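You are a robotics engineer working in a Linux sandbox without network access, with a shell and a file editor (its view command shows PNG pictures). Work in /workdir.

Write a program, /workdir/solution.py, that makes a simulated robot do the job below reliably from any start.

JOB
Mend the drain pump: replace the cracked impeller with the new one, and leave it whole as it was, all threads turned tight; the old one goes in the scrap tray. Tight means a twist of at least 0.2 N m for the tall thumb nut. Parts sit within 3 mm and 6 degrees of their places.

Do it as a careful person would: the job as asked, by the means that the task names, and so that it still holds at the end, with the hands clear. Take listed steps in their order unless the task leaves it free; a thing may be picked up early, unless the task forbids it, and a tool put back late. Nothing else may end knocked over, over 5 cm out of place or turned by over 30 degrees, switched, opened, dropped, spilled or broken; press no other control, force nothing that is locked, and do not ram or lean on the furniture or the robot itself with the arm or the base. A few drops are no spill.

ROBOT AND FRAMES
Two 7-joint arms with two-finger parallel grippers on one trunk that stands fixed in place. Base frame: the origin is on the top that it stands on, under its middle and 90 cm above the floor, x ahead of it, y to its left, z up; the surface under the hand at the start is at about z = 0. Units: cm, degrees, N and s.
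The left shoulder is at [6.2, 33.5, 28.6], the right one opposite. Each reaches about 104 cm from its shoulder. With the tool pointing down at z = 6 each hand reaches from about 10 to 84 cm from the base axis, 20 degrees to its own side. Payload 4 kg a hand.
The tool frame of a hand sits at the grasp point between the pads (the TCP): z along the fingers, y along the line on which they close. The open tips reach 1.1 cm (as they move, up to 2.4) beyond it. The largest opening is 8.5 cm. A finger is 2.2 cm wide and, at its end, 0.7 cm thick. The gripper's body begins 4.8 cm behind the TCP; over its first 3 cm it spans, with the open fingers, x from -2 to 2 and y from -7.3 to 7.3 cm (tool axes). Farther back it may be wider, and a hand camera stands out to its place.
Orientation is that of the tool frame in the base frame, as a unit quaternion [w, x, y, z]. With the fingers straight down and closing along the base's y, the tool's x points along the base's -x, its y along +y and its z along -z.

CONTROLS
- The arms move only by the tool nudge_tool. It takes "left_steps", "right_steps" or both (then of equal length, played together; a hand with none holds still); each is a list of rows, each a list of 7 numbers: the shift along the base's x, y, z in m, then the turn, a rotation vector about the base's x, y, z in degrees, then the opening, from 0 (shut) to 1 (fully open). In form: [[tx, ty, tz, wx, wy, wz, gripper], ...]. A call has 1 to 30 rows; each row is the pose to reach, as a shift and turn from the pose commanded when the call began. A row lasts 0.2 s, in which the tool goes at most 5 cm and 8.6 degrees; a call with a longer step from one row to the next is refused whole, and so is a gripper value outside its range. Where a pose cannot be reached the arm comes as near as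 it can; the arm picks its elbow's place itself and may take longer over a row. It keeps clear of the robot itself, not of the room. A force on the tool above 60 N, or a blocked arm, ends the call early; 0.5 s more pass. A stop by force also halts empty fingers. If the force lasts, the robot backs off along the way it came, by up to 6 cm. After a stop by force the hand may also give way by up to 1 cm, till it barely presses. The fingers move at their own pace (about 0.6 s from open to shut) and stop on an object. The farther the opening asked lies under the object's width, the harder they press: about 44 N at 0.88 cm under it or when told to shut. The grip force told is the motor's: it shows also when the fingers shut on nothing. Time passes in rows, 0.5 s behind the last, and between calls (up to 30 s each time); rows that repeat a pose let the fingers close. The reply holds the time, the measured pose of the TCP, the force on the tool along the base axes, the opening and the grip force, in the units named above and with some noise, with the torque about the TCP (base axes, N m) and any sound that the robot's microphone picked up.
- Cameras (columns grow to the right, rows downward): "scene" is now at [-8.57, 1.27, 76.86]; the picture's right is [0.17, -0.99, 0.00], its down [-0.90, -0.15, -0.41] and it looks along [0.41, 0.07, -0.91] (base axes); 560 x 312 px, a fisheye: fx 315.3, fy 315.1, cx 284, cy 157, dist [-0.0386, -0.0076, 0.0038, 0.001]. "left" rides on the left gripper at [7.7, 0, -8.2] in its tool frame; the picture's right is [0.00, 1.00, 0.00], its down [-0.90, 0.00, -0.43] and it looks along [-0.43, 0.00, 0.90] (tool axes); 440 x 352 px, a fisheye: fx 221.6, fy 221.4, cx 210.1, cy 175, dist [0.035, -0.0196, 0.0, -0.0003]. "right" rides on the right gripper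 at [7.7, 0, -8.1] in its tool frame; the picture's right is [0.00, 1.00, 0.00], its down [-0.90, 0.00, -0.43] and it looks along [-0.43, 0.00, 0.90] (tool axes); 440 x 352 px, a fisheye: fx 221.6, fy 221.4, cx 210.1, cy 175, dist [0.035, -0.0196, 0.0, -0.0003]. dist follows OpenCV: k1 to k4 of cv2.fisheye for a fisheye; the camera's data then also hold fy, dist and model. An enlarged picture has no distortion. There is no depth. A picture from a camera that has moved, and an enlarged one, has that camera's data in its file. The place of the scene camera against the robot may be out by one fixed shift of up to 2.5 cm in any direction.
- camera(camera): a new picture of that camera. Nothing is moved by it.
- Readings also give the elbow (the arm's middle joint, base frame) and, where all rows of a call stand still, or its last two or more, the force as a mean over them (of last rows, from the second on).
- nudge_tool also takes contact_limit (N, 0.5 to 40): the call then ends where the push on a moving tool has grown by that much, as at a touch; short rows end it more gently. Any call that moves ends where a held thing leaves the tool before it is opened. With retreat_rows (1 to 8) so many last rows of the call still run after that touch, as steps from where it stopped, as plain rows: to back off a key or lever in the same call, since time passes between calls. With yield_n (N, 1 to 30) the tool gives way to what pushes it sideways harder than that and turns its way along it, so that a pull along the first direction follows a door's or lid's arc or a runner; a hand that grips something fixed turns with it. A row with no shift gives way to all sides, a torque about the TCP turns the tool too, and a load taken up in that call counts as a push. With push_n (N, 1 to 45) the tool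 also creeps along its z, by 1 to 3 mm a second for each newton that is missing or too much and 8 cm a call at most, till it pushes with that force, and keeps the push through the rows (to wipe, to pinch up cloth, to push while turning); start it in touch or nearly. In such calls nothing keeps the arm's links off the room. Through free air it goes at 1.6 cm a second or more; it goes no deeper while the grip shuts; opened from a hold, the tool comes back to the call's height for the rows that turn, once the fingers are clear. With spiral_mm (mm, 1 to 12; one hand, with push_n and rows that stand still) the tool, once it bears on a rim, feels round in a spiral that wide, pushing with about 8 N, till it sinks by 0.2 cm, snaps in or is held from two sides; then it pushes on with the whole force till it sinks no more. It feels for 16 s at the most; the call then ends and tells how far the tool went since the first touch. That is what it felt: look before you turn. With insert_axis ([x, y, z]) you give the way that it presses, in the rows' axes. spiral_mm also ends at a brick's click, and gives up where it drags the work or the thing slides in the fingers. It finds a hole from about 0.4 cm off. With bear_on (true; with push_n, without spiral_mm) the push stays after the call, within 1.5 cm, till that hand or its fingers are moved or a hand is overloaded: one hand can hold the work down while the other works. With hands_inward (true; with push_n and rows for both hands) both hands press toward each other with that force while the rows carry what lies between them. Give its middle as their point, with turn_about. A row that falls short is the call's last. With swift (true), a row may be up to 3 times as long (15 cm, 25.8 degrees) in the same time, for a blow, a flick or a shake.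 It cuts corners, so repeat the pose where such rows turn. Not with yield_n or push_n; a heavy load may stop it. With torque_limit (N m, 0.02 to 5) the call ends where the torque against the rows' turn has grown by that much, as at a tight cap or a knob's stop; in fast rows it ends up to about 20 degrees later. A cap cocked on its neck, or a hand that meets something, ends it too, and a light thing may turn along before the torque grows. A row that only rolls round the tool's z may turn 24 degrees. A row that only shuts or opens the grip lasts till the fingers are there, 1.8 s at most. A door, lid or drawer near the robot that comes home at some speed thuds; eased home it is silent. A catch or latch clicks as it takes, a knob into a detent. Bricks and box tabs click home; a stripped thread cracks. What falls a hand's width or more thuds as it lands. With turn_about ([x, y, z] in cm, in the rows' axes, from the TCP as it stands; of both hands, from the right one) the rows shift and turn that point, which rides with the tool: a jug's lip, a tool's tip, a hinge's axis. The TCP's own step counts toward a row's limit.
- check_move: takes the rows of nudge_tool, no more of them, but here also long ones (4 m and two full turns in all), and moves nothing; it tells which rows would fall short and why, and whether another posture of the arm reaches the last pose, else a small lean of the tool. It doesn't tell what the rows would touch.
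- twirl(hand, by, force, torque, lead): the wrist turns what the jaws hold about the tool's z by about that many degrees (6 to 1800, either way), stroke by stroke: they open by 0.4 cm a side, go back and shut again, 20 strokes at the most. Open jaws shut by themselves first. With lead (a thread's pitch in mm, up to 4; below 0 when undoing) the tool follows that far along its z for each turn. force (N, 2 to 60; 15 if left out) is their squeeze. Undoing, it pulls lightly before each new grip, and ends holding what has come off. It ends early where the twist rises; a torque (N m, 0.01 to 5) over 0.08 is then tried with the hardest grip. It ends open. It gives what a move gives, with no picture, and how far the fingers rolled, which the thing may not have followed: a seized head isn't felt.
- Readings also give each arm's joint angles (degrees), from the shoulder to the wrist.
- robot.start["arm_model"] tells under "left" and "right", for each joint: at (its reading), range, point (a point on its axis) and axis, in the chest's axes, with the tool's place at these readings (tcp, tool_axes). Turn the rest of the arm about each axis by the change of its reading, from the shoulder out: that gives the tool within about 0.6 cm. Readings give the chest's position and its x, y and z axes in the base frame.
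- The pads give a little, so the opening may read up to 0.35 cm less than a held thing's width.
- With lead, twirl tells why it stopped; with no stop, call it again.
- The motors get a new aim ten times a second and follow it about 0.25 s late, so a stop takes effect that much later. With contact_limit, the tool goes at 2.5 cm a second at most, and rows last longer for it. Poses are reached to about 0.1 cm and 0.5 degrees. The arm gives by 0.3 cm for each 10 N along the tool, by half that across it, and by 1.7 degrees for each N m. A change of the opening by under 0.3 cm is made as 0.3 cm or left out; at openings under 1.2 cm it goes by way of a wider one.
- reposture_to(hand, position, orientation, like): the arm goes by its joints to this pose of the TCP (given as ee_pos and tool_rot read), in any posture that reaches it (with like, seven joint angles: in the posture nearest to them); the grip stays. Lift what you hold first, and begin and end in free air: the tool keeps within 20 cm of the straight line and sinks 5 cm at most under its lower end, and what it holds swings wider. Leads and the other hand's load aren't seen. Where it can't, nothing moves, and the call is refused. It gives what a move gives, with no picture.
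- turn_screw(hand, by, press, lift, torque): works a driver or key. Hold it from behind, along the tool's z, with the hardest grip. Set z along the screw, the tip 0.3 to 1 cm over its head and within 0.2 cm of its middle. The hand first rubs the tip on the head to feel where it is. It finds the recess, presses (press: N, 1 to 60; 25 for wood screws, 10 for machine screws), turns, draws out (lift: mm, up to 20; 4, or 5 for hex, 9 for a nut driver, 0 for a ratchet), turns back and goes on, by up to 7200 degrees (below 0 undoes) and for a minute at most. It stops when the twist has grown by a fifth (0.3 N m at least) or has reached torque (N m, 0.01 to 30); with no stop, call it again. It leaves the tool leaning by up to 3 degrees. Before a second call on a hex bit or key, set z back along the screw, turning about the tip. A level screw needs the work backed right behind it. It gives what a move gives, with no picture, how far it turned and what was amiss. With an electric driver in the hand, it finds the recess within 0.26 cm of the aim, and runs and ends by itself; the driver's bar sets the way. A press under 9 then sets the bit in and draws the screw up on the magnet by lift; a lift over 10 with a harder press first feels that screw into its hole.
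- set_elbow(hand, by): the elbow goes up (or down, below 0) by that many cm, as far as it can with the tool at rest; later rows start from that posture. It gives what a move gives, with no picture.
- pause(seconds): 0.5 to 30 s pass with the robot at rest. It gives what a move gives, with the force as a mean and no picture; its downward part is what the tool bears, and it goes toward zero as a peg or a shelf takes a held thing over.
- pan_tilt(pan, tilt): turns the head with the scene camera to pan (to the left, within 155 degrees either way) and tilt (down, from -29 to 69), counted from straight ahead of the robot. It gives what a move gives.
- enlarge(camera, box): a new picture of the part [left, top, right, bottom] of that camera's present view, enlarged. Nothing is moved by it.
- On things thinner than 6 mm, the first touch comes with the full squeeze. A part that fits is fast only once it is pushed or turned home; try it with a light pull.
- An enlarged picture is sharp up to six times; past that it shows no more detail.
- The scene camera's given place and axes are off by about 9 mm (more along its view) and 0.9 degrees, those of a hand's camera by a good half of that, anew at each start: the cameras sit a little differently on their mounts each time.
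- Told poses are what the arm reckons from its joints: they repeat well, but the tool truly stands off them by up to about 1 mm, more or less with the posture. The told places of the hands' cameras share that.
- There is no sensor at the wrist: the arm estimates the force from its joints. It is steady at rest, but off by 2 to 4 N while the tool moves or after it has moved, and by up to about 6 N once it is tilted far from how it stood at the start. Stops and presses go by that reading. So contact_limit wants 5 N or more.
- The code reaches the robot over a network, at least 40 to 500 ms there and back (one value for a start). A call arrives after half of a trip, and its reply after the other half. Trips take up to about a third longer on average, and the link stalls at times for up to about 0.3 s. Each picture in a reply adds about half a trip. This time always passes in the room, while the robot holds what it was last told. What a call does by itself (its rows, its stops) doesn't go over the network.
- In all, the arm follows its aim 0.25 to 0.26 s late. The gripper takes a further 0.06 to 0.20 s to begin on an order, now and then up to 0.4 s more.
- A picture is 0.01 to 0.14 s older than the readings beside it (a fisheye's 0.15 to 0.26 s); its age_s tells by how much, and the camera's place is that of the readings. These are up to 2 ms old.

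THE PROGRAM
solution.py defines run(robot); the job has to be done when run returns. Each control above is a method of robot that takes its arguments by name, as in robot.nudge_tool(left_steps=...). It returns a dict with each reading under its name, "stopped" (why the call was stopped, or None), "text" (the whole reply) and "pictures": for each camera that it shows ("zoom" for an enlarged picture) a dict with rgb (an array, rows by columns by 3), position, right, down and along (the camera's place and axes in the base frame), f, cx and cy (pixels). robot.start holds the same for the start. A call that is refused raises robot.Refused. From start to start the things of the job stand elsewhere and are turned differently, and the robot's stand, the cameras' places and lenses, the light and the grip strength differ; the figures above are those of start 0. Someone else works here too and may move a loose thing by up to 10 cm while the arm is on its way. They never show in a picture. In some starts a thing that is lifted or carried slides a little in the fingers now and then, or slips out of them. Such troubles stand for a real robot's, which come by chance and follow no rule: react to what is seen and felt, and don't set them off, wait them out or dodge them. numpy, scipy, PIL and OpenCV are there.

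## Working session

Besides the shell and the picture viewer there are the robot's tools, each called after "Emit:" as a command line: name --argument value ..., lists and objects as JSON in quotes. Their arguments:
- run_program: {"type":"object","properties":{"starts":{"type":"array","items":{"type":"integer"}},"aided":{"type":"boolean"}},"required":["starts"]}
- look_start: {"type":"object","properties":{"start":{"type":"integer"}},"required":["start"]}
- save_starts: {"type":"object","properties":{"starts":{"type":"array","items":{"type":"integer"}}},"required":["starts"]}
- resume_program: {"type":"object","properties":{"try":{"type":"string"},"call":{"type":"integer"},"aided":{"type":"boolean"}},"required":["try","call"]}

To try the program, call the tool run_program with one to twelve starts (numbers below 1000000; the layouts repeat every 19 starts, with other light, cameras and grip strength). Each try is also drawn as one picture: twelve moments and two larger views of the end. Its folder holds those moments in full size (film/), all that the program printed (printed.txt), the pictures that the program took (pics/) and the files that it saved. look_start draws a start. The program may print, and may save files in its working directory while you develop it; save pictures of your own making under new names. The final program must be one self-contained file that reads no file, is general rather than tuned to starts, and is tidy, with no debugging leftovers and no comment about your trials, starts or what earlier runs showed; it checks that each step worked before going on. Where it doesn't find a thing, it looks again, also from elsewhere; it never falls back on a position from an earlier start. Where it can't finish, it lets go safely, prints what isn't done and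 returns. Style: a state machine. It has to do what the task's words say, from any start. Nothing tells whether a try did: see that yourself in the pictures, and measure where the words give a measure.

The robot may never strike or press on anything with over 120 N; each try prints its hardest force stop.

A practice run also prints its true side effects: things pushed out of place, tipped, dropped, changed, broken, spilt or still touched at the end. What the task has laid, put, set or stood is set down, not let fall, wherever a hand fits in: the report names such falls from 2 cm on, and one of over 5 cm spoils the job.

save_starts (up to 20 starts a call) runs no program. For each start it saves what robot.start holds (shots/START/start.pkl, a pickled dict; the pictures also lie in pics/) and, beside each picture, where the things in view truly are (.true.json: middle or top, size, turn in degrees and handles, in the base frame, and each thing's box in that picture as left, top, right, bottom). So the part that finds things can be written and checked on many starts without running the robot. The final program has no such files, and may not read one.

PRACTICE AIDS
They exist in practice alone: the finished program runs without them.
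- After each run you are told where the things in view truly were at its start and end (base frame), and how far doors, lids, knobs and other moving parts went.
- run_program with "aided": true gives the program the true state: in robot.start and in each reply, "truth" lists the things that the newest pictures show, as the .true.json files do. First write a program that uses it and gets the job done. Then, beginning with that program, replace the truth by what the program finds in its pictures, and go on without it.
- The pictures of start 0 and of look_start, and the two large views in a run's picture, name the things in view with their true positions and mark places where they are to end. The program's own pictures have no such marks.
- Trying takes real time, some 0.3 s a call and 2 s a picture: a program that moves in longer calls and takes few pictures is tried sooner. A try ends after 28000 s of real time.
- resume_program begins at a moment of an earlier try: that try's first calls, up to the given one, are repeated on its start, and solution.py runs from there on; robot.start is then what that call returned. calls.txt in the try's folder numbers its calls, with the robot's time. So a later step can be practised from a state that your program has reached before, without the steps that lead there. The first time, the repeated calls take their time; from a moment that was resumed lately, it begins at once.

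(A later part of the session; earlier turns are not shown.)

```bash
cd /workdir; sed -n 1,330p src/5_job.py
```

```text
# --------------------------------------------------------------------------------------------- job

PARK, SCRAP, SEAT = "set aside", "put in the scrap tray", "fitted"
LOOKOUTS = [tool_pose((x, y, 30), -10) for x, y in
            ((32, 2), (31, 18), (32, -16), (41, 6), (24, 10), (41, -14), (25, 23), (30, -30), (22, -6))]
IDLE_PLACE, IDLE_TURN, IDLE_JOINTS = [6, 78, 36], [0, 0.7071, 0.7071, 0], [-90, 10, 0, 85, 0, 85, 0]
THREAD_PITCH = 0.1
THREAD_LENGTH = 0.6
SWING = 90                              # a stroke rolls the wrist from this far one way to the other
STROKES = 20                            # the most that a nut may take
TIGHT = 0.3                             # N m
SQUEEZE = 1.2                           # how far under a part's width the jaws are told to go
SURE = 0.55                             # share of an outline that has to be seen
TRIES = 16                              # goes at one task


class Repair:
    """The state machine. Each state is a method that returns the next one, or None at the end."""

    def __init__(self, robot):
        self.robot = robot
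        self.arm = Arm(robot, "right")
        self.eye = Eye(robot, self.arm)
        self.bench = bench = Bench(self.arm)
        self.tasks = [(part, PARK) for part in (*bench.nuts, bench.housing, bench.cap)] + [(bench.old, SCRAP)]
        self.tasks += [(part, SEAT) for part in (bench.new, bench.cap, bench.housing, *reversed(bench.nuts))]
        self.tries = Counter()          # goes at each task
        self.fitted = set()             # parts that were put on the pump and found to be home
        self.goal = None                # where the part goes now: PARK may come before the task's own goal
        self.hold = None                # the planned tool pose in the part's frame
        self.place = None               # the planned pose of the part at its goal
        self.misses = 0                 # failed insertions in the present hold
        self.reviewed = False           # everything has been looked at since the last descent

    def run(self):
        state = self.survey
        while state:
            try:
                state = state()
            except Slipped:
                state = self.recover
            except (Stuck, self.robot.Refused) as trouble:
                print(f"Stopping: {trouble}")
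                state = None if state == self.give_up else self.give_up
        for part, goal in self.tasks:
            print(f"Not done: the {part.name} is not {goal}.")

    @property
    def part(self):
        return self.tasks[0][0]

    def count_try(self):
        self.tries[self.tasks[0]] += 1
        if self.tries[self.tasks[0]] > TRIES:
            raise Stuck(f"too many tries with the {self.part.name}")

    # ---- moving

    def over(self, tool):
        """The tool pose, lifted so that the hand and its load pass over everything on the board."""
        points, load = hull(0.0), self.arm.load
        lowest = apply(tool, points)[:, 2].min()
        if load:
            rim = lattice([-load.radius, load.radius], [-load.radius, load.radius], [0, load.height])
            lowest = min(lowest, apply(tool @ load.offset, rim)[..., 2].min())
        return raised(tool, max(0, self.bench.top() + 1.2 - lowest))

    def travel(self, tool, opening=None):
        """Rise, then go to above a tool pose. A pose that is out of reach is noted as a snag."""
        start, end = self.over(self.arm.pose), self.over(tool)
        pace = 2.0 if self.arm.load else 4.0
        if start[2, 3] > self.arm.level + 0.3:
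            self.arm.move(start, pace=pace)
        for _ in range(2):
            if self.arm.move(end, opening=opening, pace=pace):
                return True
        self.bench.snags.append(tool)
        return False

    def descend(self, tool):
        """Line up over a tool pose, then go down to it unless something is in the way."""
        self.reviewed = False
        if norm((tool - self.arm.pose)[:2, 3]) > 0.15 or norm(turn_of(tool @ inv(self.arm.pose))) > 1:
            self.arm.move(raised(tool, self.arm.level - tool[2, 3]), pace=2.0)
        return self.arm.feel(tool)

    def go_to_lookout(self, lookout):
        if norm((lookout - self.arm.pose)[:3, 3]) > 1:
            self.travel(lookout, None if self.arm.load else FULL_OPENING)

    def let_go(self):
        self.arm.load = None
        self.part.ride(None)
        self.arm.jaws(self.part.grip.gape)

    # ---- turning nuts

    def nut_pose(self, nut, roll):
        """The tool pose for turning a nut on its stud."""
        return rolled(self.bench.motor.pose @ raised(nut.seat, THREAD_LENGTH) @ grasp(nut), roll)

    def stroke(self, roll, **stops):
        """Grip the nut and turn it along its thread, up to this roll. True if it turned that far."""
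        arm = self.arm
        end = raised(rolled(arm.pose, roll), THREAD_PITCH * (roll - arm.roll) / 360)
        return arm.move(arm.pose, end, opening=self.part.grip.width - SQUEEZE, turn=ROLL_STEP, **stops)

    def wind_back(self, axis, roll):
        """Let go of the nut, centre the hand on its axis and roll back for the next stroke."""
        arm = self.arm
        arm.jaws(self.part.grip.gape)
        tool = self.nut_pose(self.part, arm.roll)
        tool[:2, 3] = axis[:2]
        arm.move(tool, rolled(tool, roll), turn=ROLL_STEP)

    # ---- looking

    def see(self, thing, reach=1.0, around=None):
        """Look where a thing should be, and correct its pose. False if it isn't there."""
        before, grain = thing.pose, grain_of(thing)
        view = self.eye.zoom(*(around or (thing.middle, thing.size + reach)))
        scene = self.bench.scene()
        if reach > 2 * grain:
            thing.pose = sweep(view, thing, scene, level_shifts(reach, grain), grain)[1]
        if fit(view, thing, scene, STANDING, pose(thing.middle), 2 * grain)[0] > SURE:
            return True
        thing.pose = before
        return False

    def see_pump(self, part, reach=1.0):
        """Look at the pump round the seat of a part."""
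        place = apply(self.bench.motor.pose @ part.seat, UP)
        return self.see(self.bench.motor, reach, (place, 5.5 if part in self.bench.nuts else 8.0))

    def see_part(self, part, reach=1.0):
        """Look at a part, or at the pump if the part is on it."""
        return self.see_pump(part, reach) if part.carrier is self.bench.motor else self.see(part, reach)

    def see_seated(self, part):
        """Look for a part on its stud or shaft, home or not, and note how high it sits."""
        part.mount(self.bench.motor)
        view = self.eye.zoom(part.middle + part.entry / 2 * UP, part.size + 1.5)
        scene, grain = self.bench.scene(), grain_of(part)
        part.pose = sweep(view, part, scene, np.outer(np.arange(0, part.entry, grain), UP), grain)[1]
        if fit(view, part, scene, THREADED, pose(part.middle), 2 * grain)[0] > SURE:
            return True
        part.ride(None)
        return False

    def see_load(self):
        """Measure how the part sits between the fingers. False if it can't be made out."""
        part = self.arm.load
        before, grain = part.offset, grain_of(part)
        view = self.eye.zoom(part.middle, part.size + 1.3)
        scene = self.bench.scene()

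        def between_pads():
            return pose(apply(part.pose, part.grip.level * UP), turn_of(self.arm.pose))

        share = fit(view, part, scene, GRIPPED, between_pads(), grain)[0]
        options = [(share + 0.05 * (abs((part.offset - before)[0, 3]) < 0.15), part.offset)]
        for start in (before, part.offset):
            part.offset = start
            shifts = lattice(span(0.5, grain), 0, span(2.0, grain)).reshape(-1, 3) @ self.arm.pose[:3, :3].T
            part.pose = sweep(view, part, scene, shifts, grain)[1]
            options.append((fit(view, part, scene, SLIDING, between_pads(), 3 * grain)[0], part.offset))
        share, found = max(options, key=lambda option: option[0])
        part.offset = found if share > SURE else before
        return share > SURE

    def undisturbed(self):
        """Whether all things round the hand still stand where they were last seen."""
        if self.reviewed:
            return True
        view, scene = self.eye.whole(), self.bench.scene()
        for thing in self.bench.loose():
            before = thing.pose
            share, count = fit(view, thing, scene, STANDING, pose(thing.middle), 0.4)
            thing.pose = before
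            if count > 40 and share < 0.3:
                return False
        return True

    def recognise(self, thing, spot, facing, slack):
        """Zoom in on a spot, and try there every way in which the thing can lie."""
        view = self.eye.zoom(spot, thing.size + 2.5)
        ray = spot - view.eye
        ground = [other for other in self.bench.scene() if other is not self.arm]
        floor = max(0, view.eye[2] + ray[2] * cast(ground, view.eye, ray[None])[0][0])
        grain, guesses = grain_of(thing), []
        shifts = level_shifts(1.2 + 0.25 * thing.size, grain)
        for rest in thing.rests:
            middle = apply(rest, UP * thing.height / 2)
            place = view.eye + ray * (floor + middle[2] - view.eye[2]) / ray[2]
            repeats = thing.repeats if abs(rest[2, 2]) > 0.999 else 360
            for turn in span(repeats / 2, np.degrees(1.5 * grain / thing.size)):
                thing.pose = pose(place, (facing + turn) * UP) @ pose(-middle) @ rest
                guesses.append(sweep(view, thing, self.bench.scene(), shifts, grain))
        tried, fits = [], []
        for _, guess in sorted(guesses, key=lambda option: -option[0]):
            if len(tried) < 7 and all(norm(turn_of(guess @ inv(other))) > 14 for other in tried):
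                tried.append(guess)
                thing.pose = guess
                share, count = fit(view, thing, self.bench.scene(), slack, pose(thing.middle), 2.5 * grain)
                fits.append(((share - 0.45) * count, share, thing.pose))
        _, share, found = max(fits, key=lambda option: option[0])
        thing.pose = found if share > SURE else None
        return share > SURE

    def find(self, thing, last=None, slack=STANDING):
        """Search for a thing, from one lookout after another, beginning near its last pose."""
        motor = self.bench.motor
        near = None if last is None else last[:3, 3]
        reference = motor.pose if last is None else last
        facing = 0 if reference is None else np.degrees(np.arctan2(reference[1, 0], reference[0, 0]))
        start = self.arm.pose[:3, 3] if near is None else near
        by_seat = isinstance(thing, Part) and near is not None and norm((last - motor.pose @ thing.seat)[:2, 3]) < 2
        for lookout in sorted(LOOKOUTS, key=lambda tool: norm((tool[:3, 3] - start)[:2])):
            self.go_to_lookout(lookout)
            if by_seat and self.see_seated(thing):
                return
            thing.carrier, thing.offset = None, None
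            for spot in self.bench.likely_spots(self.eye.whole(), thing, near)[:3]:
                if self.recognise(thing, spot, facing, slack):
                    return
        raise Stuck(f"can't find the {thing.name}")

    # ---- planning

    def places(self, part, goal, terrain):
        """Groups of poses that the part may take at its goal, the best group first."""
        turns = [spin(angle) for angle in range(0, 360, 20)]
        if goal == SEAT:
            seat = self.bench.motor.pose @ part.seat
            return [[seat] if part.repeats else [seat @ turn for turn in turns]]
        if goal == SCRAP:
            floor = raised(self.bench.tray.pose, TRAY_FLOOR)
            return [[floor @ turn @ rest for turn in turns] for rest in (part.rests[0], part.rests[-1])]
        rests = [rest for rest in part.rests if tilt_of(rest) < max(1, tilt_of(part.pose) - 60)]
        return [[pose(spot) @ turn @ rest for turn in turns]
                for rest in rests for spot in self.bench.free_spots(part, terrain)]

    def plan_hold(self, part, goal, terrain):
        """The easiest hold that takes the part from where it is to the goal, or None."""
        points, threading = hull(part.grip.gape), part in self.bench.nuts and goal == SEAT
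        tilts = [0] if threading else span(30 if goal == SEAT else 180, 10)
        holds = []
        for turn, tilt, depth in itertools.product(range(0, 360, 60 if part.repeats == 60 else 20),
                                                   tilts, (1.0, 0.6, 0.3)):
            hold = grasp(part, turn, tilt, depth)
            holds.append((terrain.strain(part.pose @ hold, points) + 4 * (1 - depth), hold))
        holds.sort(key=lambda option: option[0])
        for places in self.places(part, goal, terrain):
            least, best = np.inf, None
            for strain, hold in holds:
                if strain < least and not threading:
                    strain += terrain.easiest([place @ hold for place in places], points)[0]
                if strain < least:
                    least, best = strain, hold
            if best is not None:
                return best
        return None

    def plan_place(self, goal):
        """The easiest pose at the goal for the part as it is held, or None."""
        part = self.arm.load
        terrain, hold = Terrain(self.bench, part), inv(part.offset)
        if part in self.bench.nuts and goal == SEAT:
            tool = self.bench.motor.pose @ part.seat @ hold
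            turn = spin(SWING - attitude(tool)[0])
            return self.bench.motor.pose @ part.seat @ turn if norm(attitude(tool)[2]) < 8 else None
        points = hull(part.grip.gape)
        for spare in (0.0,) if goal == SEAT else (0.0, 1.0, 5.0):
            for places in self.places(part, goal, terrain):
                strain, tool = terrain.easiest([raised(place @ hold, spare) for place in places], points)
                if strain < np.inf:
                    return raised(tool, -spare) @ part.offset
        return None

    # ---- states

    def survey(self):
        """Take the idle arm out of the way, and find the board and the pump."""
        idle = Arm(self.robot, "left")
        idle.move(raised(idle.pose, max(0, IDLE_PLACE[2] - idle.level)))
        self.robot.reposture_to(hand="left", position=IDLE_PLACE, orientation=IDLE_TURN, like=IDLE_JOINTS)
        for lookout in LOOKOUTS:
            self.travel(lookout, FULL_OPENING)
            if self.bench.find_board(self.eye.whole()):
                self.find(self.bench.motor, slack=ROUGH)
                return self.calibrate
        raise Stuck("can't find the board")

    def calibrate(self):
        """Look at the pump from four sides, to learn how the camera sits on the hand."""
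        motor, views, places = self.bench.motor, [], []
        above, grain = tool_pose(apply(motor.pose, 20 * UP), 0), grain_of(motor)
        for roll in (135, 45, -45, -135):
            self.travel(rolled(above, roll))
            view = self.eye.zoom(apply(motor.pose, 7 * UP), 10)
            scene = self.bench.scene()
            motor.pose = sweep(view, motor, scene, level_shifts(3, grain), grain)[1]
            if fit(view, motor, scene, ROUGH, pose(motor.middle), 0.8)[0] < SURE:
                self.count_try()
                self.find(motor, motor.pose, ROUGH)
                return self.calibrate
            views.append(view)
            places.append(motor.pose[:3, 3])
        middle = np.r_[np.mean(places, axis=0)[:2], BOARD_TOP]
        motor.pose = pose(middle, turn_of(motor.pose))
        shift = np.mean([(middle - place) @ view.camera[:3, :3] for view, place in zip(views, places)], axis=0)
        self.eye.error = self.eye.error @ pose(shift)
        if self.eye.calibrate(views, motor, self.bench.scene()) < SURE:
            self.count_try()
            self.eye.error = np.eye(4)
            return self.calibrate
        return self.review

    def review(self):
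        """Look at all that stands on the board, and search for what isn't where it was."""
        lost = {thing: None for thing in self.bench.loose() if thing.offset is None}
        for thing in sorted(set(self.bench.loose()) - set(lost), key=lambda thing: -thing.middle[1]):
            self.go_to_lookout(min(LOOKOUTS[:3], key=lambda tool: norm(tool[:3, 3] - thing.middle)))
            if not self.see(thing):
                lost[thing], thing.offset = thing.pose, None
        for thing in sorted(lost, key=lambda thing: -thing.size):
            self.find(thing, lost[thing])
        self.reviewed = True
        return self.carry if self.arm.load else self.choose
```

```bash
cd /workdir; sed -n 331,700p src/5_job.py
```

```text
    def choose(self):
        """Strike off the tasks that are done, and go on with the first one that isn't."""
        while self.tasks:
            part, goal = self.tasks[0]
            if goal == SEAT:
                done = part in self.fitted
            elif goal == SCRAP:
                done = self.bench.in_tray(part)
            else:
                done = part.middle[2] < 6 and norm((part.middle - self.bench.motor.middle)[:2]) > 10
            if not done:
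                return self.approach
            self.tasks.pop(0)
        return self.inspect

    def approach(self):
        """Plan a hold on the part, go above it and see whether it is there."""
        self.count_try()
        part, self.goal = self.tasks[0]
        if part.carrier and self.goal == SEAT:
            self.goal = PARK
        if part.carrier and part in self.bench.nuts:
            self.hold = inv(part.pose) @ self.nut_pose(part, -SWING)
        else:
            terrain = Terrain(self.bench, part)
            self.hold = self.plan_hold(part, self.goal, terrain)
            if self.hold is None:
                self.goal, self.hold = PARK, self.plan_hold(part, PARK, terrain)
            if self.hold is None:
                raise Stuck(f"no way to get at the {part.name}")
        before = part.middle
        if not self.travel(part.pose @ self.hold, part.grip.gape):
            return self.approach
        if not (self.see_part(part, 2.0) and self.undisturbed()):
            return self.review
        return self.grip if norm(part.middle - before) < 1.5 else self.approach

    def grip(self):
        """Go down round the part, make sure that it is still there, and shut the jaws on it."""
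        part, arm, before = self.part, self.arm, self.part.middle
        if not (self.descend(part.pose @ self.hold) and self.see_part(part, 0.0)):
            self.bench.snags.append(part.pose @ self.hold)
            return self.review
        if norm(part.middle - before) > 0.5:
            return self.approach
        arm.move(part.pose @ self.hold)
        if part.carrier and part in self.bench.nuts:
            return self.unscrew
        arm.jaws(part.grip.width - SQUEEZE)
        if abs(arm.width - part.grip.width) < 0.3:
            return self.lift
        self.bench.snags.append(arm.pose)
        return self.recover

    def unscrew(self):
        """Undo the nut by half turns. Near the end of its thread, try after each whether it comes up."""
        nut, arm = self.part, self.arm
        height = (nut.offset - nut.seat)[2, 3]
        for _ in range(STROKES):
            start = arm.pose
            if not self.stroke(SWING) or abs(arm.width - nut.grip.width) > 0.3:
                break
            axis, height = (start + arm.pose)[:3, 3] / 2, height + THREAD_PITCH / 2
            if height > 0.95 * THREAD_LENGTH and arm.move(raised(arm.pose, 0.8), pace=0.1, contact_limit=6):
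                nut.pose = arm.pose @ inv(grasp(nut))
                return self.lift
            self.wind_back(axis, -SWING)
        return self.recover

    def lift(self):
        """Draw the gripped part straight up, off its stud or shaft if it is on one."""
        part, arm = self.part, self.arm
        start = arm.pose
        part.ride(arm)
        arm.load, self.misses = part, 0
        if arm.feel(raised(start, part.entry + 0.5), force=20 if part is self.bench.cap else 9):
            return self.carry
        arm.feel(start)
        return self.recover

    def carry(self):
        """Take the part to above its goal, and see that the goal and the hold are as thought."""
        part = self.part
        place = self.plan_place(self.goal)
        if place is None and self.goal == PARK:
            raise Stuck(f"no room for the {part.name}")
        if place is None or not self.travel(place @ inv(part.offset)):
            self.count_try()
            self.goal = PARK
            return self.carry
        if not self.see_load() and self.goal == SEAT:
            self.goal = PARK
            return self.carry
        goal_there = (self.see_pump(part, 2.0) if self.goal == SEAT else
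                      self.see(self.bench.tray, 2.0) if self.goal == SCRAP else True)
        if not (goal_there and self.undisturbed()):
            self.count_try()
            return self.review
        self.place = self.plan_place(self.goal)
        if self.place is None or norm((self.place - place)[:3, 3]) > 2.5:
            self.count_try()
            return self.carry
        return self.insert if self.goal == SEAT else self.set_down

    def set_down(self):
        """Lower the part until it touches, let go, and see that it stays."""
        part, arm = self.part, self.arm
        tool = self.place @ inv(part.offset)
        if self.descend(raised(tool, 0.7)) and arm.feel(raised(tool, -0.5), pace=0.15):
            arm.feel(raised(tool, -6), pace=0.3)
        if arm.level > tool[2, 3] + 1.5:
            self.see_load()
            if part.pose[2, 3] > self.place[2, 3] + 1.5:
                self.count_try()
                self.bench.snags.append(tool)
                return self.review
        self.let_go()
        part.pose = self.place
        arm.move(self.over(arm.pose))
        return self.choose if self.see(part) else self.review

    def insert(self):
        """Line the part up just above its stud or shaft, and feel it down."""
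        part, arm, motor = self.part, self.arm, self.bench.motor
        seat = inv(motor.pose) @ self.place

        def tool(height):
            return raised(motor.pose @ seat @ inv(part.offset), height)

        self.descend(tool(part.entry + 0.5))
        for _ in range(3):
            if not (self.see_load() and self.see_pump(part, 0.0)):
                self.count_try()
                return self.carry
            off = norm((tool(part.entry + 0.5) - arm.pose)[:3, 3])
            arm.move(tool(part.entry + 0.5), pace=0.5)
            if off < 0.25:
                break
        arm.feel(tool(-0.3), pace=0.15)
        short = arm.level - tool(0)[2, 3]
        if part in self.bench.nuts and 0.2 < short < 1.0:
            return self.screw
        if part is self.bench.cap and abs(short) < 0.4:
            return self.press
        if abs(short) < 0.25:
            return self.confirm
        self.count_try()
        self.misses += 1
        arm.feel(tool(part.entry + 0.5), force=20)
        if self.misses < 3:
            return self.insert
        self.goal = PARK
        return self.carry

    def press(self):
        """Push the cap until it snaps home."""
        arm, pushed, level = self.arm, 0.0, self.arm.level
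        while "snap" not in arm.reply["text"] and pushed < 1.5:
            arm.lift(-0.2)
            pushed += 0.2
        snapped = "snap" in arm.reply["text"]
        arm.lift(pushed - (level - arm.level))
        if snapped:
            return self.confirm
        self.count_try()
        return self.lift

    def screw(self):
        """Run the nut down its thread by half turns, until it bears."""
        nut, arm = self.part, self.arm
        arm.load = None
        nut.mount(self.bench.motor)
        axis = nut.middle
        for _ in range(STROKES):
            self.wind_back(axis, SWING)
            start = arm.pose
            if not self.stroke(-SWING, torque_limit=0.2):
                return self.tighten
            axis = (start + arm.pose)[:3, 3] / 2
        return self.recover

    def tighten(self):
        arm = self.arm
        self.wind_back(arm.pose[:3, 3], 45)
        arm.read(self.robot.twirl(hand=arm.side, by=360, torque=TIGHT, lead=10 * THREAD_PITCH))
        if arm.reply["stopped"]:
            return self.confirm
        self.count_try()
        return self.screw

    def confirm(self):
        """Let go of a part that has gone home, and see that it sits in its place."""
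        part, motor = self.part, self.bench.motor
        self.let_go()
        part.mount(motor)
        self.arm.move(raised(self.arm.pose, 4.5))
        self.see_pump(part, 0.0)
        if self.see_seated(part) and norm((part.offset - part.seat)[:3, 3]) < 0.25:
            part.mount(motor)
            self.fitted.add(part)
            return self.choose
        return self.recover

    def recover(self):
        """The part has slipped out, or isn't as thought: take the hand away and search for it."""
        self.let_go()
        self.find(self.part, self.part.pose)
        return self.review

    def inspect(self):
        """Make sure that the cracked impeller still lies in the tray."""
        self.review()
        if self.bench.in_tray(self.bench.old):
            return None
        self.tasks.append((self.bench.old, SCRAP))
        return self.choose

    def give_up(self):
        """Set down whatever is in the hand, and take the hand away."""
        arm = self.arm
        try:
            if arm.load:
                place = self.plan_place(PARK)
                if place is not None:
                    self.travel(place @ inv(arm.load.offset))
                arm.feel(raised(arm.pose, -arm.level), pace=0.3)
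                self.let_go()
        except Slipped:
            arm.load = None
        arm.jaws(max(arm.opening, arm.width + 1))
        self.travel(raised(arm.pose, max(0, 25 - arm.level)))


def run(robot):
    Repair(robot).run()
```

```bash
cd /workdir; grep -n "^==" runs/009_start5/log.txt | awk '{print}' | cut -c1-140 | head -120; ls dev
```

```text
1:== survey [thumb nut 1 set aside] goal None tries 0 t 0 call 0
6:== calibrate [thumb nut 1 set aside] goal None tries 0 t 10 call 6
12:== review [thumb nut 1 set aside] goal None tries 0 t 36 call 14
18:== approach [thumb nut 1 set aside] goal None tries 0 t 46 call 21
23:== grip [thumb nut 1 set aside] goal set aside tries 1 t 60 call 24
27:== unscrew [thumb nut 1 set aside] goal set aside tries 1 t 65 call 27
68:== lift [thumb nut 1 set aside] goal set aside tries 1 t 183 call 67
70:== carry [thumb nut 1 set aside] goal set aside tries 1 t 185 call 68
75:== set_down [thumb nut 1 set aside] goal set aside tries 1 t 189 call 72
86:== approach [thumb nut 2 set aside] goal set aside tries 0 t 208 call 82
91:== grip [thumb nut 2 set aside] goal set aside tries 1 t 214 call 86
96:== unscrew [thumb nut 2 set aside] goal set aside tries 1 t 222 call 90
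107:== recover [thumb nut 2 set aside] goal set aside tries 1 t 254 call 100
117:== review [thumb nut 2 set aside] goal set aside tries 1 t 271 call 110
127:== approach [thumb nut 2 set aside] goal set aside tries 1 t 282 call 120
132:== grip [thumb nut 2 set aside] goal set aside tries 2 t 291 call 123
137:== unscrew [thumb nut 2 set aside] goal set aside tries 2 t 298 call 127
180:== lift [thumb nut 2 set aside] goal set aside tries 2 t 398 call 169
182:== carry [thumb nut 2 set aside] goal set aside tries 2 t 400 call 170
187:== set_down [thumb nut 2 set aside] goal set aside tries 2 t 404 call 174
198:== approach [thumb nut 3 set aside] goal set aside tries 0 t 423 call 184
203:== grip [thumb nut 3 set aside] goal set aside tries 1 t 430 call 188
208:== unscrew [thumb nut 3 set aside] goal set aside tries 1 t 438 call 192
234:== recover [thumb nut 3 set aside] goal set aside tries 1 t 516 call 217
241:== review [thumb nut 3 set aside] goal set aside tries 1 t 521 call 224
257:== approach [thumb nut 3 set aside] goal set aside tries 1 t 548 call 241
262:== grip [thumb nut 3 set aside] goal set aside tries 2 t 556 call 244
267:== unscrew [thumb nut 3 set aside] goal set aside tries 2 t 562 call 248
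288:== lift [thumb nut 3 set aside] goal set aside tries 2 t 613 call 268
290:== carry [thumb nut 3 set aside] goal set aside tries 2 t 615 call 269
295:== set_down [thumb nut 3 set aside] goal set aside tries 2 t 618 call 273
305:== approach [housing set aside] goal set aside tries 0 t 636 call 282
309:== grip [housing set aside] goal set aside tries 1 t 639 call 285
315:== lift [housing set aside] goal set aside tries 1 t 648 call 290
317:== carry [housing set aside] goal set aside tries 1 t 650 call 291
322:== set_down [housing set aside] goal set aside tries 1 t 655 call 295
332:== approach [shaft cap set aside] goal set aside tries 0 t 671 call 304
336:== grip [shaft cap set aside] goal set aside tries 1 t 675 call 307
341:== lift [shaft cap set aside] goal set aside tries 1 t 682 call 311
343:== carry [shaft cap set aside] goal set aside tries 1 t 684 call 312
348:== set_down [shaft cap set aside] goal set aside tries 1 t 687 call 316
362:== approach [cracked impeller put in the scrap tray] goal set aside tries 0 t 713 call 329
367:== grip [cracked impeller put in the scrap tray] goal put in the scrap tray tries 1 t 720 call 333
373:== lift [cracked impeller put in the scrap tray] goal put in the scrap tray tries 1 t 729 call 338
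375:== carry [cracked impeller put in the scrap tray] goal put in the scrap tray tries 1 t 732 call 339
380:== review [cracked impeller put in the scrap tray] goal put in the scrap tray tries 2 t 736 call 343
396:== carry [cracked impeller put in the scrap tray] goal put in the scrap tray tries 2 t 760 call 360
401:== set_down [cracked impeller put in the scrap tray] goal put in the scrap tray tries 2 t 766 call 363
411:== approach [new impeller fitted] goal put in the scrap tray tries 0 t 783 call 372
415:== grip [new impeller fitted] goal fitted tries 1 t 787 call 375
422:== lift [new impeller fitted] goal fitted tries 1 t 799 call 381
424:== carry [new impeller fitted] goal fitted tries 1 t 801 call 382
430:== insert [new impeller fitted] goal fitted tries 1 t 807 call 387
438:== confirm [new impeller fitted] goal fitted tries 1 t 822 call 394
444:== approach [shaft cap fitted] goal fitted tries 0 t 825 call 398
448:== grip [shaft cap fitted] goal fitted tries 1 t 828 call 401
454:== lift [shaft cap fitted] goal fitted tries 1 t 839 call 406
456:== carry [shaft cap fitted] goal fitted tries 1 t 841 call 407
462:== insert [shaft cap fitted] goal fitted tries 1 t 845 call 412
469:== press [shaft cap fitted] goal fitted tries 1 t 856 call 418
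472:== confirm [shaft cap fitted] goal fitted tries 1 t 858 call 420
478:== approach [housing fitted] goal fitted tries 0 t 862 call 424
482:== grip [housing fitted] goal fitted tries 1 t 865 call 427
488:== lift [housing fitted] goal fitted tries 1 t 875 call 432
490:== carry [housing fitted] goal fitted tries 1 t 877 call 433
496:== insert [housing fitted] goal fitted tries 1 t 882 call 438
505:== confirm [housing fitted] goal fitted tries 1 t 898 call 446
511:== approach [thumb nut 3 fitted] goal fitted tries 0 t 901 call 450
515:== grip [thumb nut 3 fitted] goal fitted tries 1 t 905 call 453
522:== lift [thumb nut 3 fitted] goal fitted tries 1 t 917 call 459
524:== carry [thumb nut 3 fitted] goal fitted tries 1 t 919 call 460
530:== insert [thumb nut 3 fitted] goal fitted tries 1 t 923 call 465
539:== screw [thumb nut 3 fitted] goal fitted tries 1 t 938 call 473
565:== tighten [thumb nut 3 fitted] goal fitted tries 1 t 1013 call 498
569:== screw [thumb nut 3 fitted] goal fitted tries 2 t 1039 call 501
579:== tighten [thumb nut 3 fitted] goal fitted tries 2 t 1068 call 510
583:== screw [thumb nut 3 fitted] goal fitted tries 3 t 1096 call 513
588:== tighten [thumb nut 3 fitted] goal fitted tries 3 t 1106 call 517
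592:== confirm [thumb nut 3 fitted] goal fitted tries 3 t 1122 call 520
598:== approach [thumb nut 2 fitted] goal fitted tries 0 t 1125 call 524
602:== grip [thumb nut 2 fitted] goal fitted tries 1 t 1128 call 527
609:== lift [thumb nut 2 fitted] goal fitted tries 1 t 1140 call 533
611:== carry [thumb nut 2 fitted] goal fitted tries 1 t 1142 call 534
617:== insert [thumb nut 2 fitted] goal fitted tries 1 t 1147 call 539
627:== screw [thumb nut 2 fitted] goal fitted tries 1 t 1163 call 548
668:== tighten [thumb nut 2 fitted] goal fitted tries 1 t 1278 call 588
672:== confirm [thumb nut 2 fitted] goal fitted tries 1 t 1292 call 591
678:== approach [thumb nut 1 fitted] goal fitted tries 0 t 1295 call 595
682:== grip [thumb nut 1 fitted] goal fitted tries 1 t 1298 call 598
688:== lift [thumb nut 1 fitted] goal fitted tries 1 t 1309 call 603
690:== carry [thumb nut 1 fitted] goal fitted tries 1 t 1311 call 604
696:== insert [thumb nut 1 fitted] goal fitted tries 1 t 1316 call 609
705:== screw [thumb nut 1 fitted] goal fitted tries 1 t 1331 call 617
718:== tighten [thumb nut 1 fitted] goal fitted tries 1 t 1367 call 629
722:== screw [thumb nut 1 fitted] goal fitted tries 2 t 1395 call 632
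727:== tighten [thumb nut 1 fitted] goal fitted tries 2 t 1404 call 636
731:== screw [thumb nut 1 fitted] goal fitted tries 3 t 1430 call 639
738:== tighten [thumb nut 1 fitted] goal fitted tries 3 t 1449 call 645
742:== screw [thumb nut 1 fitted] goal fitted tries 4 t 1477 call 648
747:== tighten [thumb nut 1 fitted] goal fitted tries 4 t 1487 call 652
751:== confirm [thumb nut 1 fitted] goal fitted tries 4 t 1503 call 655
757:== inspect [] goal fitted tries 0 t 1505 call 659
758:== review [] goal fitted tries 0 t 1505 call 659
770:== approach [cracked impeller put in the scrap tray] goal fitted tries 2 t 1520 call 673
774:== grip [cracked impeller put in the scrap tray] goal set aside tries 3 t 1527 call 675
781:== lift [cracked impeller put in the scrap tray] goal set aside tries 3 t 1540 call 681
783:== carry [cracked impeller put in the scrap tray] goal set aside tries 3 t 1542 call 682
788:== set_down [cracked impeller put in the scrap tray] goal set aside tries 3 t 1549 call 686
799:== approach [cracked impeller put in the scrap tray] goal set aside tries 3 t 1568 call 696
803:== grip [cracked impeller put in the scrap tray] goal set aside tries 4 t 1571 call 699
809:== lift [cracked impeller put in the scrap tray] goal set aside tries 4 t 1582 call 704
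811:== carry [cracked impeller put in the scrap tray] goal set aside tries 4 t 1585 call 705
816:== set_down [cracked impeller put in the scrap tray] goal set aside tries 4 t 1588 call 709
826:== approach [cracked impeller put in the scrap tray] goal set aside tries 4 t 1606 call 718
830:== grip [cracked impeller put in the scrap tray] goal set aside tries 5 t 1609 call 721
836:== lift [cracked impeller put in the scrap tray] goal set aside tries 5 t 1621 call 726
838:== carry [cracked impeller put in the scrap tray] goal set aside tries 5 t 1624 call 727
843:== set_down [cracked impeller put in the scrap tray] goal set aside tries 5 t 1627 call 731
854:== approach [cracked impeller put in the scrap tray] goal set aside tries 5 t 1646 call 741
858:== grip [cracked impeller put in the scrap tray] goal set aside tries 6 t 1649 call 744
P.json
ba.py
final.py
fix.pkl
geo.py
hooks.py
models.py
off.py
t1.py
t2.py
t3.py
view0.py
x1.py
```

```bash
cd /workdir; sed -n '27,68p;627,677p' runs/009_start5/log.txt | cut -c1-260
```

```text
== unscrew [thumb nut 1 set aside] goal set aside tries 1 t 65 call 27
   .28 t69 11r [0.   0.   0.05] [  -0.9   -0.5 -180. ] g1.3  -> p[33.86, 10.99, 13.45] F[-1.8, 2.7, -0.5] Tz0.0 w2.48 J7 54 J3 -62
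   .29 t71 1r [0. 0. 0.] [0. 0. 0.] g3.5  -> p[33.87, 10.85, 13.43] F[-0.1, 1.1, 0.6] Tz0.07 w3.52 J7 55 J3 -62
   .30 t74 11r [-0.02  0.06 -0.05] [  -0.7   -0.5 -180. ] g3.5  -> p[33.8, 10.99, 13.38] F[1.5, 1.5, 0.6] Tz0.02 w3.52 J7 -49 J3 72
   .31 t78 11r [0.   0.   0.05] [   0.4    0.2 -179.7] g1.3  -> p[33.97, 10.91, 13.47] F[0.8, -0.7, 1.0] Tz0.0 w2.48 J7 54 J3 -62
   .32 t79 1r [0. 0. 0.] [0. 0. 0.] g3.5  -> p[33.85, 10.97, 13.5] F[-1.3, 1.0, 0.4] Tz-0.02 w3.52 J7 54 J3 -62
   .33 t83 11r [ 0.03 -0.02 -0.12] [   0.7    0.4 -180. ] g3.5  -> p[33.89, 10.96, 13.3] F[0.1, 0.3, -0.6] Tz-0.01 w3.52 J7 -48 J3 72
   .34 t87 11r [0.   0.   0.05] [ -0.6  -0.9 179.9] g1.3  -> p[33.94, 10.87, 13.36] F[-2.2, -1.7, -0.2] Tz0.07 w2.48 J7 54 J3 -62
   .35 t88 1r [0. 0. 0.] [0. 0. 0.] g3.5  -> p[33.9, 10.91, 13.38] F[-1.2, -1.5, -0.8] Tz0.03 w3.52 J7 54 J3 -61
   .36 t92 11r [0.02 0.   0.  ] [ -0.6  -0.9 179.9] g3.5  -> p[33.9, 10.92, 13.38] F[-0.3, -0.5, -0.7] Tz0.08 w3.52 J7 -48 J3 72
   .37 t96 11r [0.   0.   0.05] [ -0.8  -0.1 180. ] g1.3  -> p[33.97, 10.86, 13.42] F[1.1, -0.6, 2.1] Tz0.01 w2.48 J7 54 J3 -61
   .38 t97 1r [0. 0. 0.] [0. 0. 0.] g3.5  -> p[33.93, 10.89, 13.44] F[-0.3, 0.0, -0.6] Tz0.03 w3.52 J7 54 J3 -61
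   .39 t101 11r [ 0.01  0.   -0.06] [ -0.6  -0.2 179.9] g3.5  -> p[33.9, 10.95, 13.38] F[0.4, -1.4, -0.3] Tz0.01 w3.52 J7 -48 J3 72
   .40 t105 11r [0.   0.   0.05] [ -0.1  -1.5 180. ] g1.3  -> p[33.95, 10.88, 13.43] F[2.3, 0.3, -0.7] Tz-0.03 w2.48 J7 54 J3 -61
   .41 t107 1r [0. 0. 0.] [0. 0. 0.] g3.5  -> p[33.91, 10.93, 13.46] F[-1.1, 1.7, -0.8] Tz0.0 w3.52 J7 54 J3 -61
   .42 t111 11r [ 0.02 -0.02 -0.08] [  -0.3    1.  -179.8] g3.5  -> p[33.98, 10.93, 13.32] F[-0.4, 2.0, 0.2] Tz0.01 w3.52 J7 -48 J3 72
   .43 t115 11r [0.   0.   0.05] [   0.2   -0.4 -180. ] g1.3  -> p[33.89, 10.91, 13.39] F[-2.6, -0.3, 0.5] Tz-0.04 w2.48 J7 54 J3 -61
   .44 t116 1r [0. 0. 0.] [0. 0. 0.] g3.5  -> p[33.9, 10.91, 13.39] F[-0.2, 0.3, -0.1] Tz-0.07 w3.52 J7 54 J3 -61
   .45 t120 11r [ 0.04  0.01 -0.01] [ -0.9   0.1 180. ] g3.5  -> p[33.97, 10.9, 13.39] F[-0.2, 0.2, 0.4] Tz-0.07 w3.52 J7 -48 J3 72
   .46 t124 11r [0.   0.   0.05] [ -1.   -0.8 180. ] g1.3  -> p[33.92, 10.87, 13.44] F[-5.3, 1.7, 0.5] Tz0.03 w2.48 J7 54 J3 -62
   .47 t125 1r [0. 0. 0.] [0. 0. 0.] g3.5  -> p[34.01, 10.9, 13.44] F[-0.2, 1.7, 1.4] Tz-0.02 w3.52 J7 54 J3 -61
   .48 t128 11r [-0.06 -0.02 -0.06] [   0.4    0.8 -180. ] g3.5  -> p[33.91, 10.88, 13.36] F[0.8, 0.5, 1.0] Tz-0.03 w3.52 J7 -48 J3 72
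   .49 t133 11r [0.   0.   0.05] [ -0.2  -0.7 179.8] g1.3  -> p[33.98, 10.85, 13.42] F[1.4, 1.5, -0.2] Tz0.11 w2.48 J7 54 J3 -61
   .50 t134 1r [0. 0. 0.] [0. 0. 0.] g3.5  -> p[33.89, 10.88, 13.43] F[-0.6, 1.2, -0.3] Tz0.11 w3.52 J7 54 J3 -61
   .51 t137 11r [ 0.05 -0.02 -0.05] [   0.7    0.4 -179.9] g3.5  -> p[33.94, 10.88, 13.38] F[0.0, 0.9, -0.4] Tz0.15 w3.52 J7 -48 J3 72
   .52 t141 11r [0.   0.   0.05] [   0.9   -0.6 -179.7] g1.3  -> p[33.93, 10.89, 13.44] F[-2.8, 0.0, -0.3] Tz0.01 w2.48 J7 54 J3 -61
   .53 t142 1r [0. 0. 0.] [0. 0. 0.] g3.5  -> p[33.93, 10.91, 13.44] F[-0.1, 0.4, 1.2] Tz0.08 w3.52 J7 54 J3 -61
   .54 t146 11r [ 0.01 -0.02 -0.06] [ -0.8   0.6 179.7] g3.5  -> p[33.97, 10.91, 13.38] F[-0.3, 2.0, -1.3] Tz-0.08 w3.52 J7 -48 J3 72
   .55 t150 11r [0.   0.   0.05] [   0.7   -0.2 -179.9] g1.3  -> p[33.94, 10.91, 13.43] F[-3.1, 1.2, 0.7] Tz-0.01 w2.48 J7 54 J3 -61
   .56 t151 1r [0. 0. 0.] [0. 0. 0.] g3.5  -> p[34.02, 10.86, 13.47] F[-0.7, 0.4, 2.0] Tz0.01 w3.52 J7 54 J3 -61
   .57 t155 11r [-0.07  0.05 -0.09] [ -0.5   0.1 179.8] g3.5  -> p[33.9, 10.92, 13.37] F[-0.2, 1.4, 0.7] Tz-0.02 w3.52 J7 -49 J3 72
   .58 t159 11r [0.   0.   0.05] [   0.2   -0.4 -179.6] g1.3  -> p[34.01, 10.87, 13.37] F[3.0, -1.7, 0.5] Tz0.04 w2.48 J7 54 J3 -61
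   .59 t161 1r [0. 0. 0.] [0. 0. 0.] g3.5  -> p[33.97, 10.93, 13.43] F[-0.5, 1.0, -0.3] Tz0.06 w3.52 J7 54 J3 -61
   .60 t165 11r [-0.02 -0.04 -0.05] [ -0.1   0.2 179.8] g3.5  -> p[33.88, 10.9, 13.32] F[0.5, 1.2, 0.2] Tz0.03 w3.52 J7 -49 J3 72
   .61 t168 11r [0.   0.   0.05] [  -0.5   -0.6 -179.8] g1.3  -> p[34.01, 10.85, 13.36] F[1.4, 2.3, -0.2] Tz-0.09 w2.48 J7 54 J3 -62
   .62 t170 10r [0.  0.  0.8] [-0. -0.  0.] g1.3 {'contact_limit': 6} -> p[34.01, 10.84, 13.36] F[-0.9, 0.9, 0.5] Tz-0.05 w2.48 J7 54 J3 -62 stopped in row 6 (right hand): the force on the tool changed by as much as was asked; the commanded pose now lies on th
   .63 t172 1r [0. 0. 0.] [0. 0. 0.] g1.3  -> p[34.01, 10.85, 13.36] F[1.4, 2.1, 0.6] Tz-0.06 w2.48 J7 54 J3 -62
   .64 t173 1r [0. 0. 0.] [0. 0. 0.] g3.5  -> p[33.87, 10.82, 13.35] F[1.5, 0.4, 0.3] Tz-0.06 w3.52 J7 54 J3 -62
   .65 t176 11r [0.08 0.05 0.03] [  0.2   0.7 179.6] g3.5  -> p[33.97, 10.92, 13.42] F[0.3, -0.5, 1.0] Tz0.04 w3.52 J7 -49 J3 72
   .66 t180 11r [0.   0.   0.05] [   1.1    0.  -179.4] g1.3  -> p[33.99, 10.84, 13.51] F[-2.1, 1.1, 1.5] Tz0.05 w2.48 J7 54 J3 -62
   .67 t183 10r [0.  0.  0.8] [-0.  0. -0.] g1.3 {'contact_limit': 6} -> p[33.98, 10.89, 14.3] F[0.3, 0.9, -0.6] Tz-0.02 w2.48 J7 54 J3 -62
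== lift [thumb nut 1 set aside] goal set aside tries 1 t 183 call 67
== screw [thumb nut 2 fitted] goal fitted tries 1 t 1163 call 548
   .549 t1164 1r [0. 0. 0.] [0. 0. 0.] g3.5  -> p[26.91, 15.85, 13.28] F[-0.9, 0.1, 1.2] Tz0.06 w3.48 J7 57 J3 -59
   .550 t1166 4r [-0.01  0.09  0.1 ] [-0.8 -1.  -0.5] g3.5  -> p[26.94, 15.86, 13.4] F[0.9, 1.4, -0.1] Tz0.02 w3.48 J7 57 J3 -58
   .551 t1170 11r [ 0.    0.   -0.05] [ -0.2   0.8 179.8] g1.3 {'torque_limit': 0.2} -> p[26.95, 15.87, 13.37] F[2.0, -2.1, 0.5] Tz0.04 w2.4 J7 -48 J3 75
   .552 t1172 1r [0. 0. 0.] [0. 0. 0.] g3.5  -> p[26.89, 15.95, 13.32] F[0.2, 0.0, -0.6] Tz0.05 w3.48 J7 -48 J3 75
   .553 t1175 11r [ 0.05 -0.09  0.06] [   0.1   -0.2 -179.9] g3.5  -> p[27.04, 15.79, 13.41] F[1.5, 0.4, 0.4] Tz0.04 w3.48 J7 56 J3 -58
   .554 t1179 11r [ 0.    0.   -0.05] [   0.8    0.6 -179.9] g1.3 {'torque_limit': 0.2} -> p[26.87, 15.9, 13.35] F[-1.2, -1.5, 0.2] Tz0.16 w2.4 J7 -48 J3 74
   .555 t1180 1r [0. 0. 0.] [0. 0. 0.] g3.5  -> p[26.97, 15.86, 13.39] F[-0.8, -0.1, 1.4] Tz0.11 w3.48 J7 -48 J3 74
   .556 t1184 11r [-0.02 -0.02 -0.01] [ -0.5  -0.5 179.7] g3.5  -> p[27.03, 15.78, 13.36] F[1.4, -0.9, -0.7] Tz0.03 w3.48 J7 57 J3 -59
   .557 t1188 11r [ 0.    0.   -0.05] [  0.6  -0.8 179.7] g1.3 {'torque_limit': 0.2} -> p[26.91, 15.87, 13.32] F[-2.7, 1.1, 0.5] Tz0.01 w2.4 J7 -48 J3 74
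   .558 t1190 1r [0. 0. 0.] [0. 0. 0.] g3.5  -> p[27.0, 15.85, 13.32] F[-0.6, 0.6, 0.1] Tz0.05 w3.48 J7 -48 J3 74
   .559 t1193 11r [-0.03 -0.03  0.06] [  -0.5    1.  -179.7] g3.5  -> p[26.94, 15.77, 13.38] F[-0.4, -0.8, 0.9] Tz0.06 w3.48 J7 56 J3 -59
   .560 t1198 11r [ 0.    0.   -0.05] [  -0.5    1.2 -179.9] g1.3 {'torque_limit': 0.2} -> p[26.94, 15.83, 13.33] F[1.7, 2.6, -0.3] Tz0.01 w2.4 J7 -48 J3 74
   .561 t1199 1r [0. 0. 0.] [0. 0. 0.] g3.5  -> p[26.92, 15.74, 13.33] F[-0.8, 0.3, -1.2] Tz0.07 w3.48 J7 -48 J3 74
   .562 t1202 11r [0.02 0.06 0.05] [  -0.1    0.6 -180. ] g3.5  -> p[27.0, 15.84, 13.3] F[0.1, 0.5, -2.6] Tz0.05 w3.48 J7 56 J3 -59
   .563 t1207 11r [ 0.    0.   -0.05] [   0.7   -0.1 -180. ] g1.3 {'torque_limit': 0.2} -> p[26.94, 15.86, 13.26] F[0.2, -0.3, 0.4] Tz-0.06 w2.4 J7 -48 J3 74
   .564 t1208 1r [0. 0. 0.] [0. 0. 0.] g3.5  -> p[26.93, 15.87, 13.27] F[0.3, 1.1, 0.8] Tz-0.01 w3.48 J7 -48 J3 74
   .565 t1212 11r [ 0.04 -0.02  0.11] [ -0.3  -0.5 179.9] g3.5  -> p[26.98, 15.81, 13.36] F[0.8, -0.6, -0.2] Tz0.08 w3.48 J7 56 J3 -59
   .566 t1216 11r [ 0.    0.   -0.05] [  -0.3    0.4 -180. ] g1.3 {'torque_limit': 0.2} -> p[26.92, 15.88, 13.43] F[-3.0, -3.6, 1.5] Tz0.06 w2.4 J7 -48 J3 74
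   .567 t1218 1r [0. 0. 0.] [0. 0. 0.] g3.5  -> p[26.93, 15.89, 13.44] F[0.2, 0.3, -0.6] Tz0.02 w3.48 J7 -48 J3 74
   .568 t1221 11r [ 0.02 -0.04 -0.06] [  -0.2    0.8 -179.7] g3.5  -> p[27.07, 15.73, 13.23] F[0.6, 0.6, -1.0] Tz0.07 w3.48 J7 56 J3 -59
   .569 t1225 11r [ 0.    0.   -0.05] [  0.4  -1.6 179.7] g1.3 {'torque_limit': 0.2} -> p[26.85, 15.86, 13.22] F[-1.8, 1.8, 0.7] Tz0.07 w2.4 J7 -48 J3 74
   .570 t1226 1r [0. 0. 0.] [0. 0. 0.] g3.5  -> p[27.04, 15.87, 13.24] F[0.3, 0.3, 1.1] Tz0.05 w3.48 J7 -48 J3 74
   .571 t1230 11r [-0.08 -0.07  0.14] [  -0.3    0.4 -179.8] g3.5  -> p[27.03, 15.68, 13.37] F[1.9, 1.1, 0.8] Tz0.02 w3.48 J7 56 J3 -59
   .572 t1234 11r [ 0.    0.   -0.05] [ -0.    0.  179.5] g1.3 {'torque_limit': 0.2} -> p[26.89, 15.86, 13.36] F[0.6, 4.2, 0.9] Tz0.06 w2.4 J7 -48 J3 74
   .573 t1235 1r [0. 0. 0.] [0. 0. 0.] g3.5  -> p[26.95, 15.73, 13.36] F[0.6, 0.7, 1.1] Tz-0.01 w3.48 J7 -49 J3 73
   .574 t1238 11r [0.01 0.04 0.02] [  -0.5    0.3 -179.4] g3.5  -> p[27.0, 15.75, 13.36] F[-0.2, -0.4, 1.4] Tz0.06 w3.48 J7 56 J3 -59
   .575 t1243 11r [ 0.    0.   -0.05] [  0.7  -0.1 179.6] g1.3 {'torque_limit': 0.2} -> p[26.86, 15.87, 13.33] F[-0.9, 1.9, 0.7] Tz0.02 w2.4 J7 -48 J3 73
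   .576 t1244 1r [0. 0. 0.] [0. 0. 0.] g3.5  -> p[26.91, 15.74, 13.34] F[-1.4, -0.7, 1.2] Tz0.02 w3.48 J7 -48 J3 73
   .577 t1248 11r [0.02 0.07 0.04] [  -0.5    0.5 -179.8] g3.5  -> p[26.98, 15.8, 13.32] F[0.3, -2.2, 0.5] Tz0.04 w3.48 J7 56 J3 -59
   .578 t1252 11r [ 0.    0.   -0.05] [  -0.2    0.8 -180. ] g1.3 {'torque_limit': 0.2} -> p[26.87, 15.85, 13.25] F[-2.4, -0.5, -0.1] Tz0.06 w2.4 J7 -48 J3 73
   .579 t1253 1r [0. 0. 0.] [0. 0. 0.] g3.5  -> p[26.97, 15.83, 13.26] F[-0.4, -0.3, 0.2] Tz0.12 w3.48 J7 -48 J3 73
   .580 t1257 11r [-0.04 -0.01  0.12] [  0.2  -1.  179.9] g3.5  -> p[26.98, 15.83, 13.42] F[-0.4, -0.2, -1.3] Tz0.05 w3.48 J7 56 J3 -59
   .581 t1261 11r [ 0.    0.   -0.05] [   0.5    0.6 -179.7] g1.3 {'torque_limit': 0.2} -> p[26.85, 15.86, 13.35] F[-0.2, -0.9, 0.9] Tz0.01 w2.4 J7 -48 J3 74
   .582 t1262 1r [0. 0. 0.] [0. 0. 0.] g3.5  -> p[26.95, 15.83, 13.37] F[1.0, -0.2, 0.0] Tz0.05 w3.48 J7 -48 J3 74
   .583 t1266 11r [-0.04  0.01  0.01] [ -1.   -0.5 180. ] g3.5  -> p[26.93, 15.81, 13.37] F[0.7, -2.3, 1.5] Tz0.1 w3.48 J7 55 J3 -60
   .584 t1270 11r [ 0.    0.   -0.05] [   1.3    0.8 -179.9] g1.3 {'torque_limit': 0.2} -> p[26.84, 15.86, 13.36] F[0.5, 0.1, -2.1] Tz-0.04 w2.4 J7 -48 J3 73
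   .585 t1271 1r [0. 0. 0.] [0. 0. 0.] g3.5  -> p[26.94, 15.83, 13.34] F[0.8, 1.1, -0.7] Tz-0.01 w3.48 J7 -48 J3 73
   .586 t1274 11r [-0.06  0.01  0.04] [ -0.7  -0.8 179.8] g3.5  -> p[26.84, 15.86, 13.36] F[-0.3, 0.6, -0.4] Tz0.08 w3.48 J7 55 J3 -60
   .587 t1276 11r [ 0.    0.   -0.05] [  -0.4    0.1 -179.8] g1.3 {'torque_limit': 0.2} -> p[26.82, 15.91, 13.36] F[-1.0, 2.8, 0.1] Tz-0.25 w2.4 J7 45 J3 -49 stopped in row 4 (right hand): the torque grew by the amount asked; the commanded pose is now the meas
   .588 t1278 1r [0. 0. 0.] [0. 0. 0.] g1.3  -> p[26.83, 15.9, 13.35] F[-1.6, 2.6, 0.3] Tz-0.1 w2.4 J7 45 J3 -49
== tighten [thumb nut 2 fitted] goal fitted tries 1 t 1278 call 588
   .589 t1279 1r [0. 0. 0.] [0. 0. 0.] g3.5  -> p[26.82, 15.9, 13.34] F[-0.9, 0.6, 0.3] Tz0.0 w3.48 J7 45 J3 -49
   .590 t1281 5r [0.01 0.   0.04] [ -0.2  -0.1 -28.2] g3.5  -> p[26.86, 15.87, 13.4] F[1.1, -0.9, 0.4] Tz-0.09 w3.48 J7 30 J3 -27
   .591 t1292 twirl {'hand': 'right', 'by': 360, 'torque': 0.3, 'lead': 1.0} -> p[26.86, 15.89, 13.38] F[0.7, 0.2, 0.6] Tz-0.06 w3.6 J7 26 J3 -26 fingers rolled: 2.0 strokes: 2 stopped: the twist at the wrist rose to the torque asked for
== confirm [thumb nut 2 fitted] goal fitted tries 1 t 1292 call 591
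   .592 t1293 1r [0. 0. 0.] [0. 0. 0.] g3.5  -> p[26.86, 15.89, 13.38] F[0.7, 0.2, 0.7] Tz-0.07 w3.6 J7 26 J3 -26
   .593 t1295 3r [0.  0.  4.5] [-0. -0. -0.] g3.5  -> p[26.84, 15.84, 17.91] F[-0.9, -0.6, -0.5] Tz-0.21 w3.6 J7 27 J3 -27
  #141 see pump True 0.80/120 at [28.36 10.82  5.4 ] yaw -8.5 tilt 0.0 | err [-0.04  0.02 -0.  ] true yaw -9 tilt 0 cpu 0.2
  #142 see_seated thumb nut 2 True 0.88/191 at [26.84 16.04  9.95] yaw 106.5 tilt 0.0 | err [0.04 0.14 0.05] true yaw 152 tilt 0 cpu 0.1
  confirm ['0.88/191'] at [26.83 15.99  9.9 ] yaw 106.5 tilt 0.0 | err [ 0.03  0.09 -0.  ] true yaw 152 tilt 0
```

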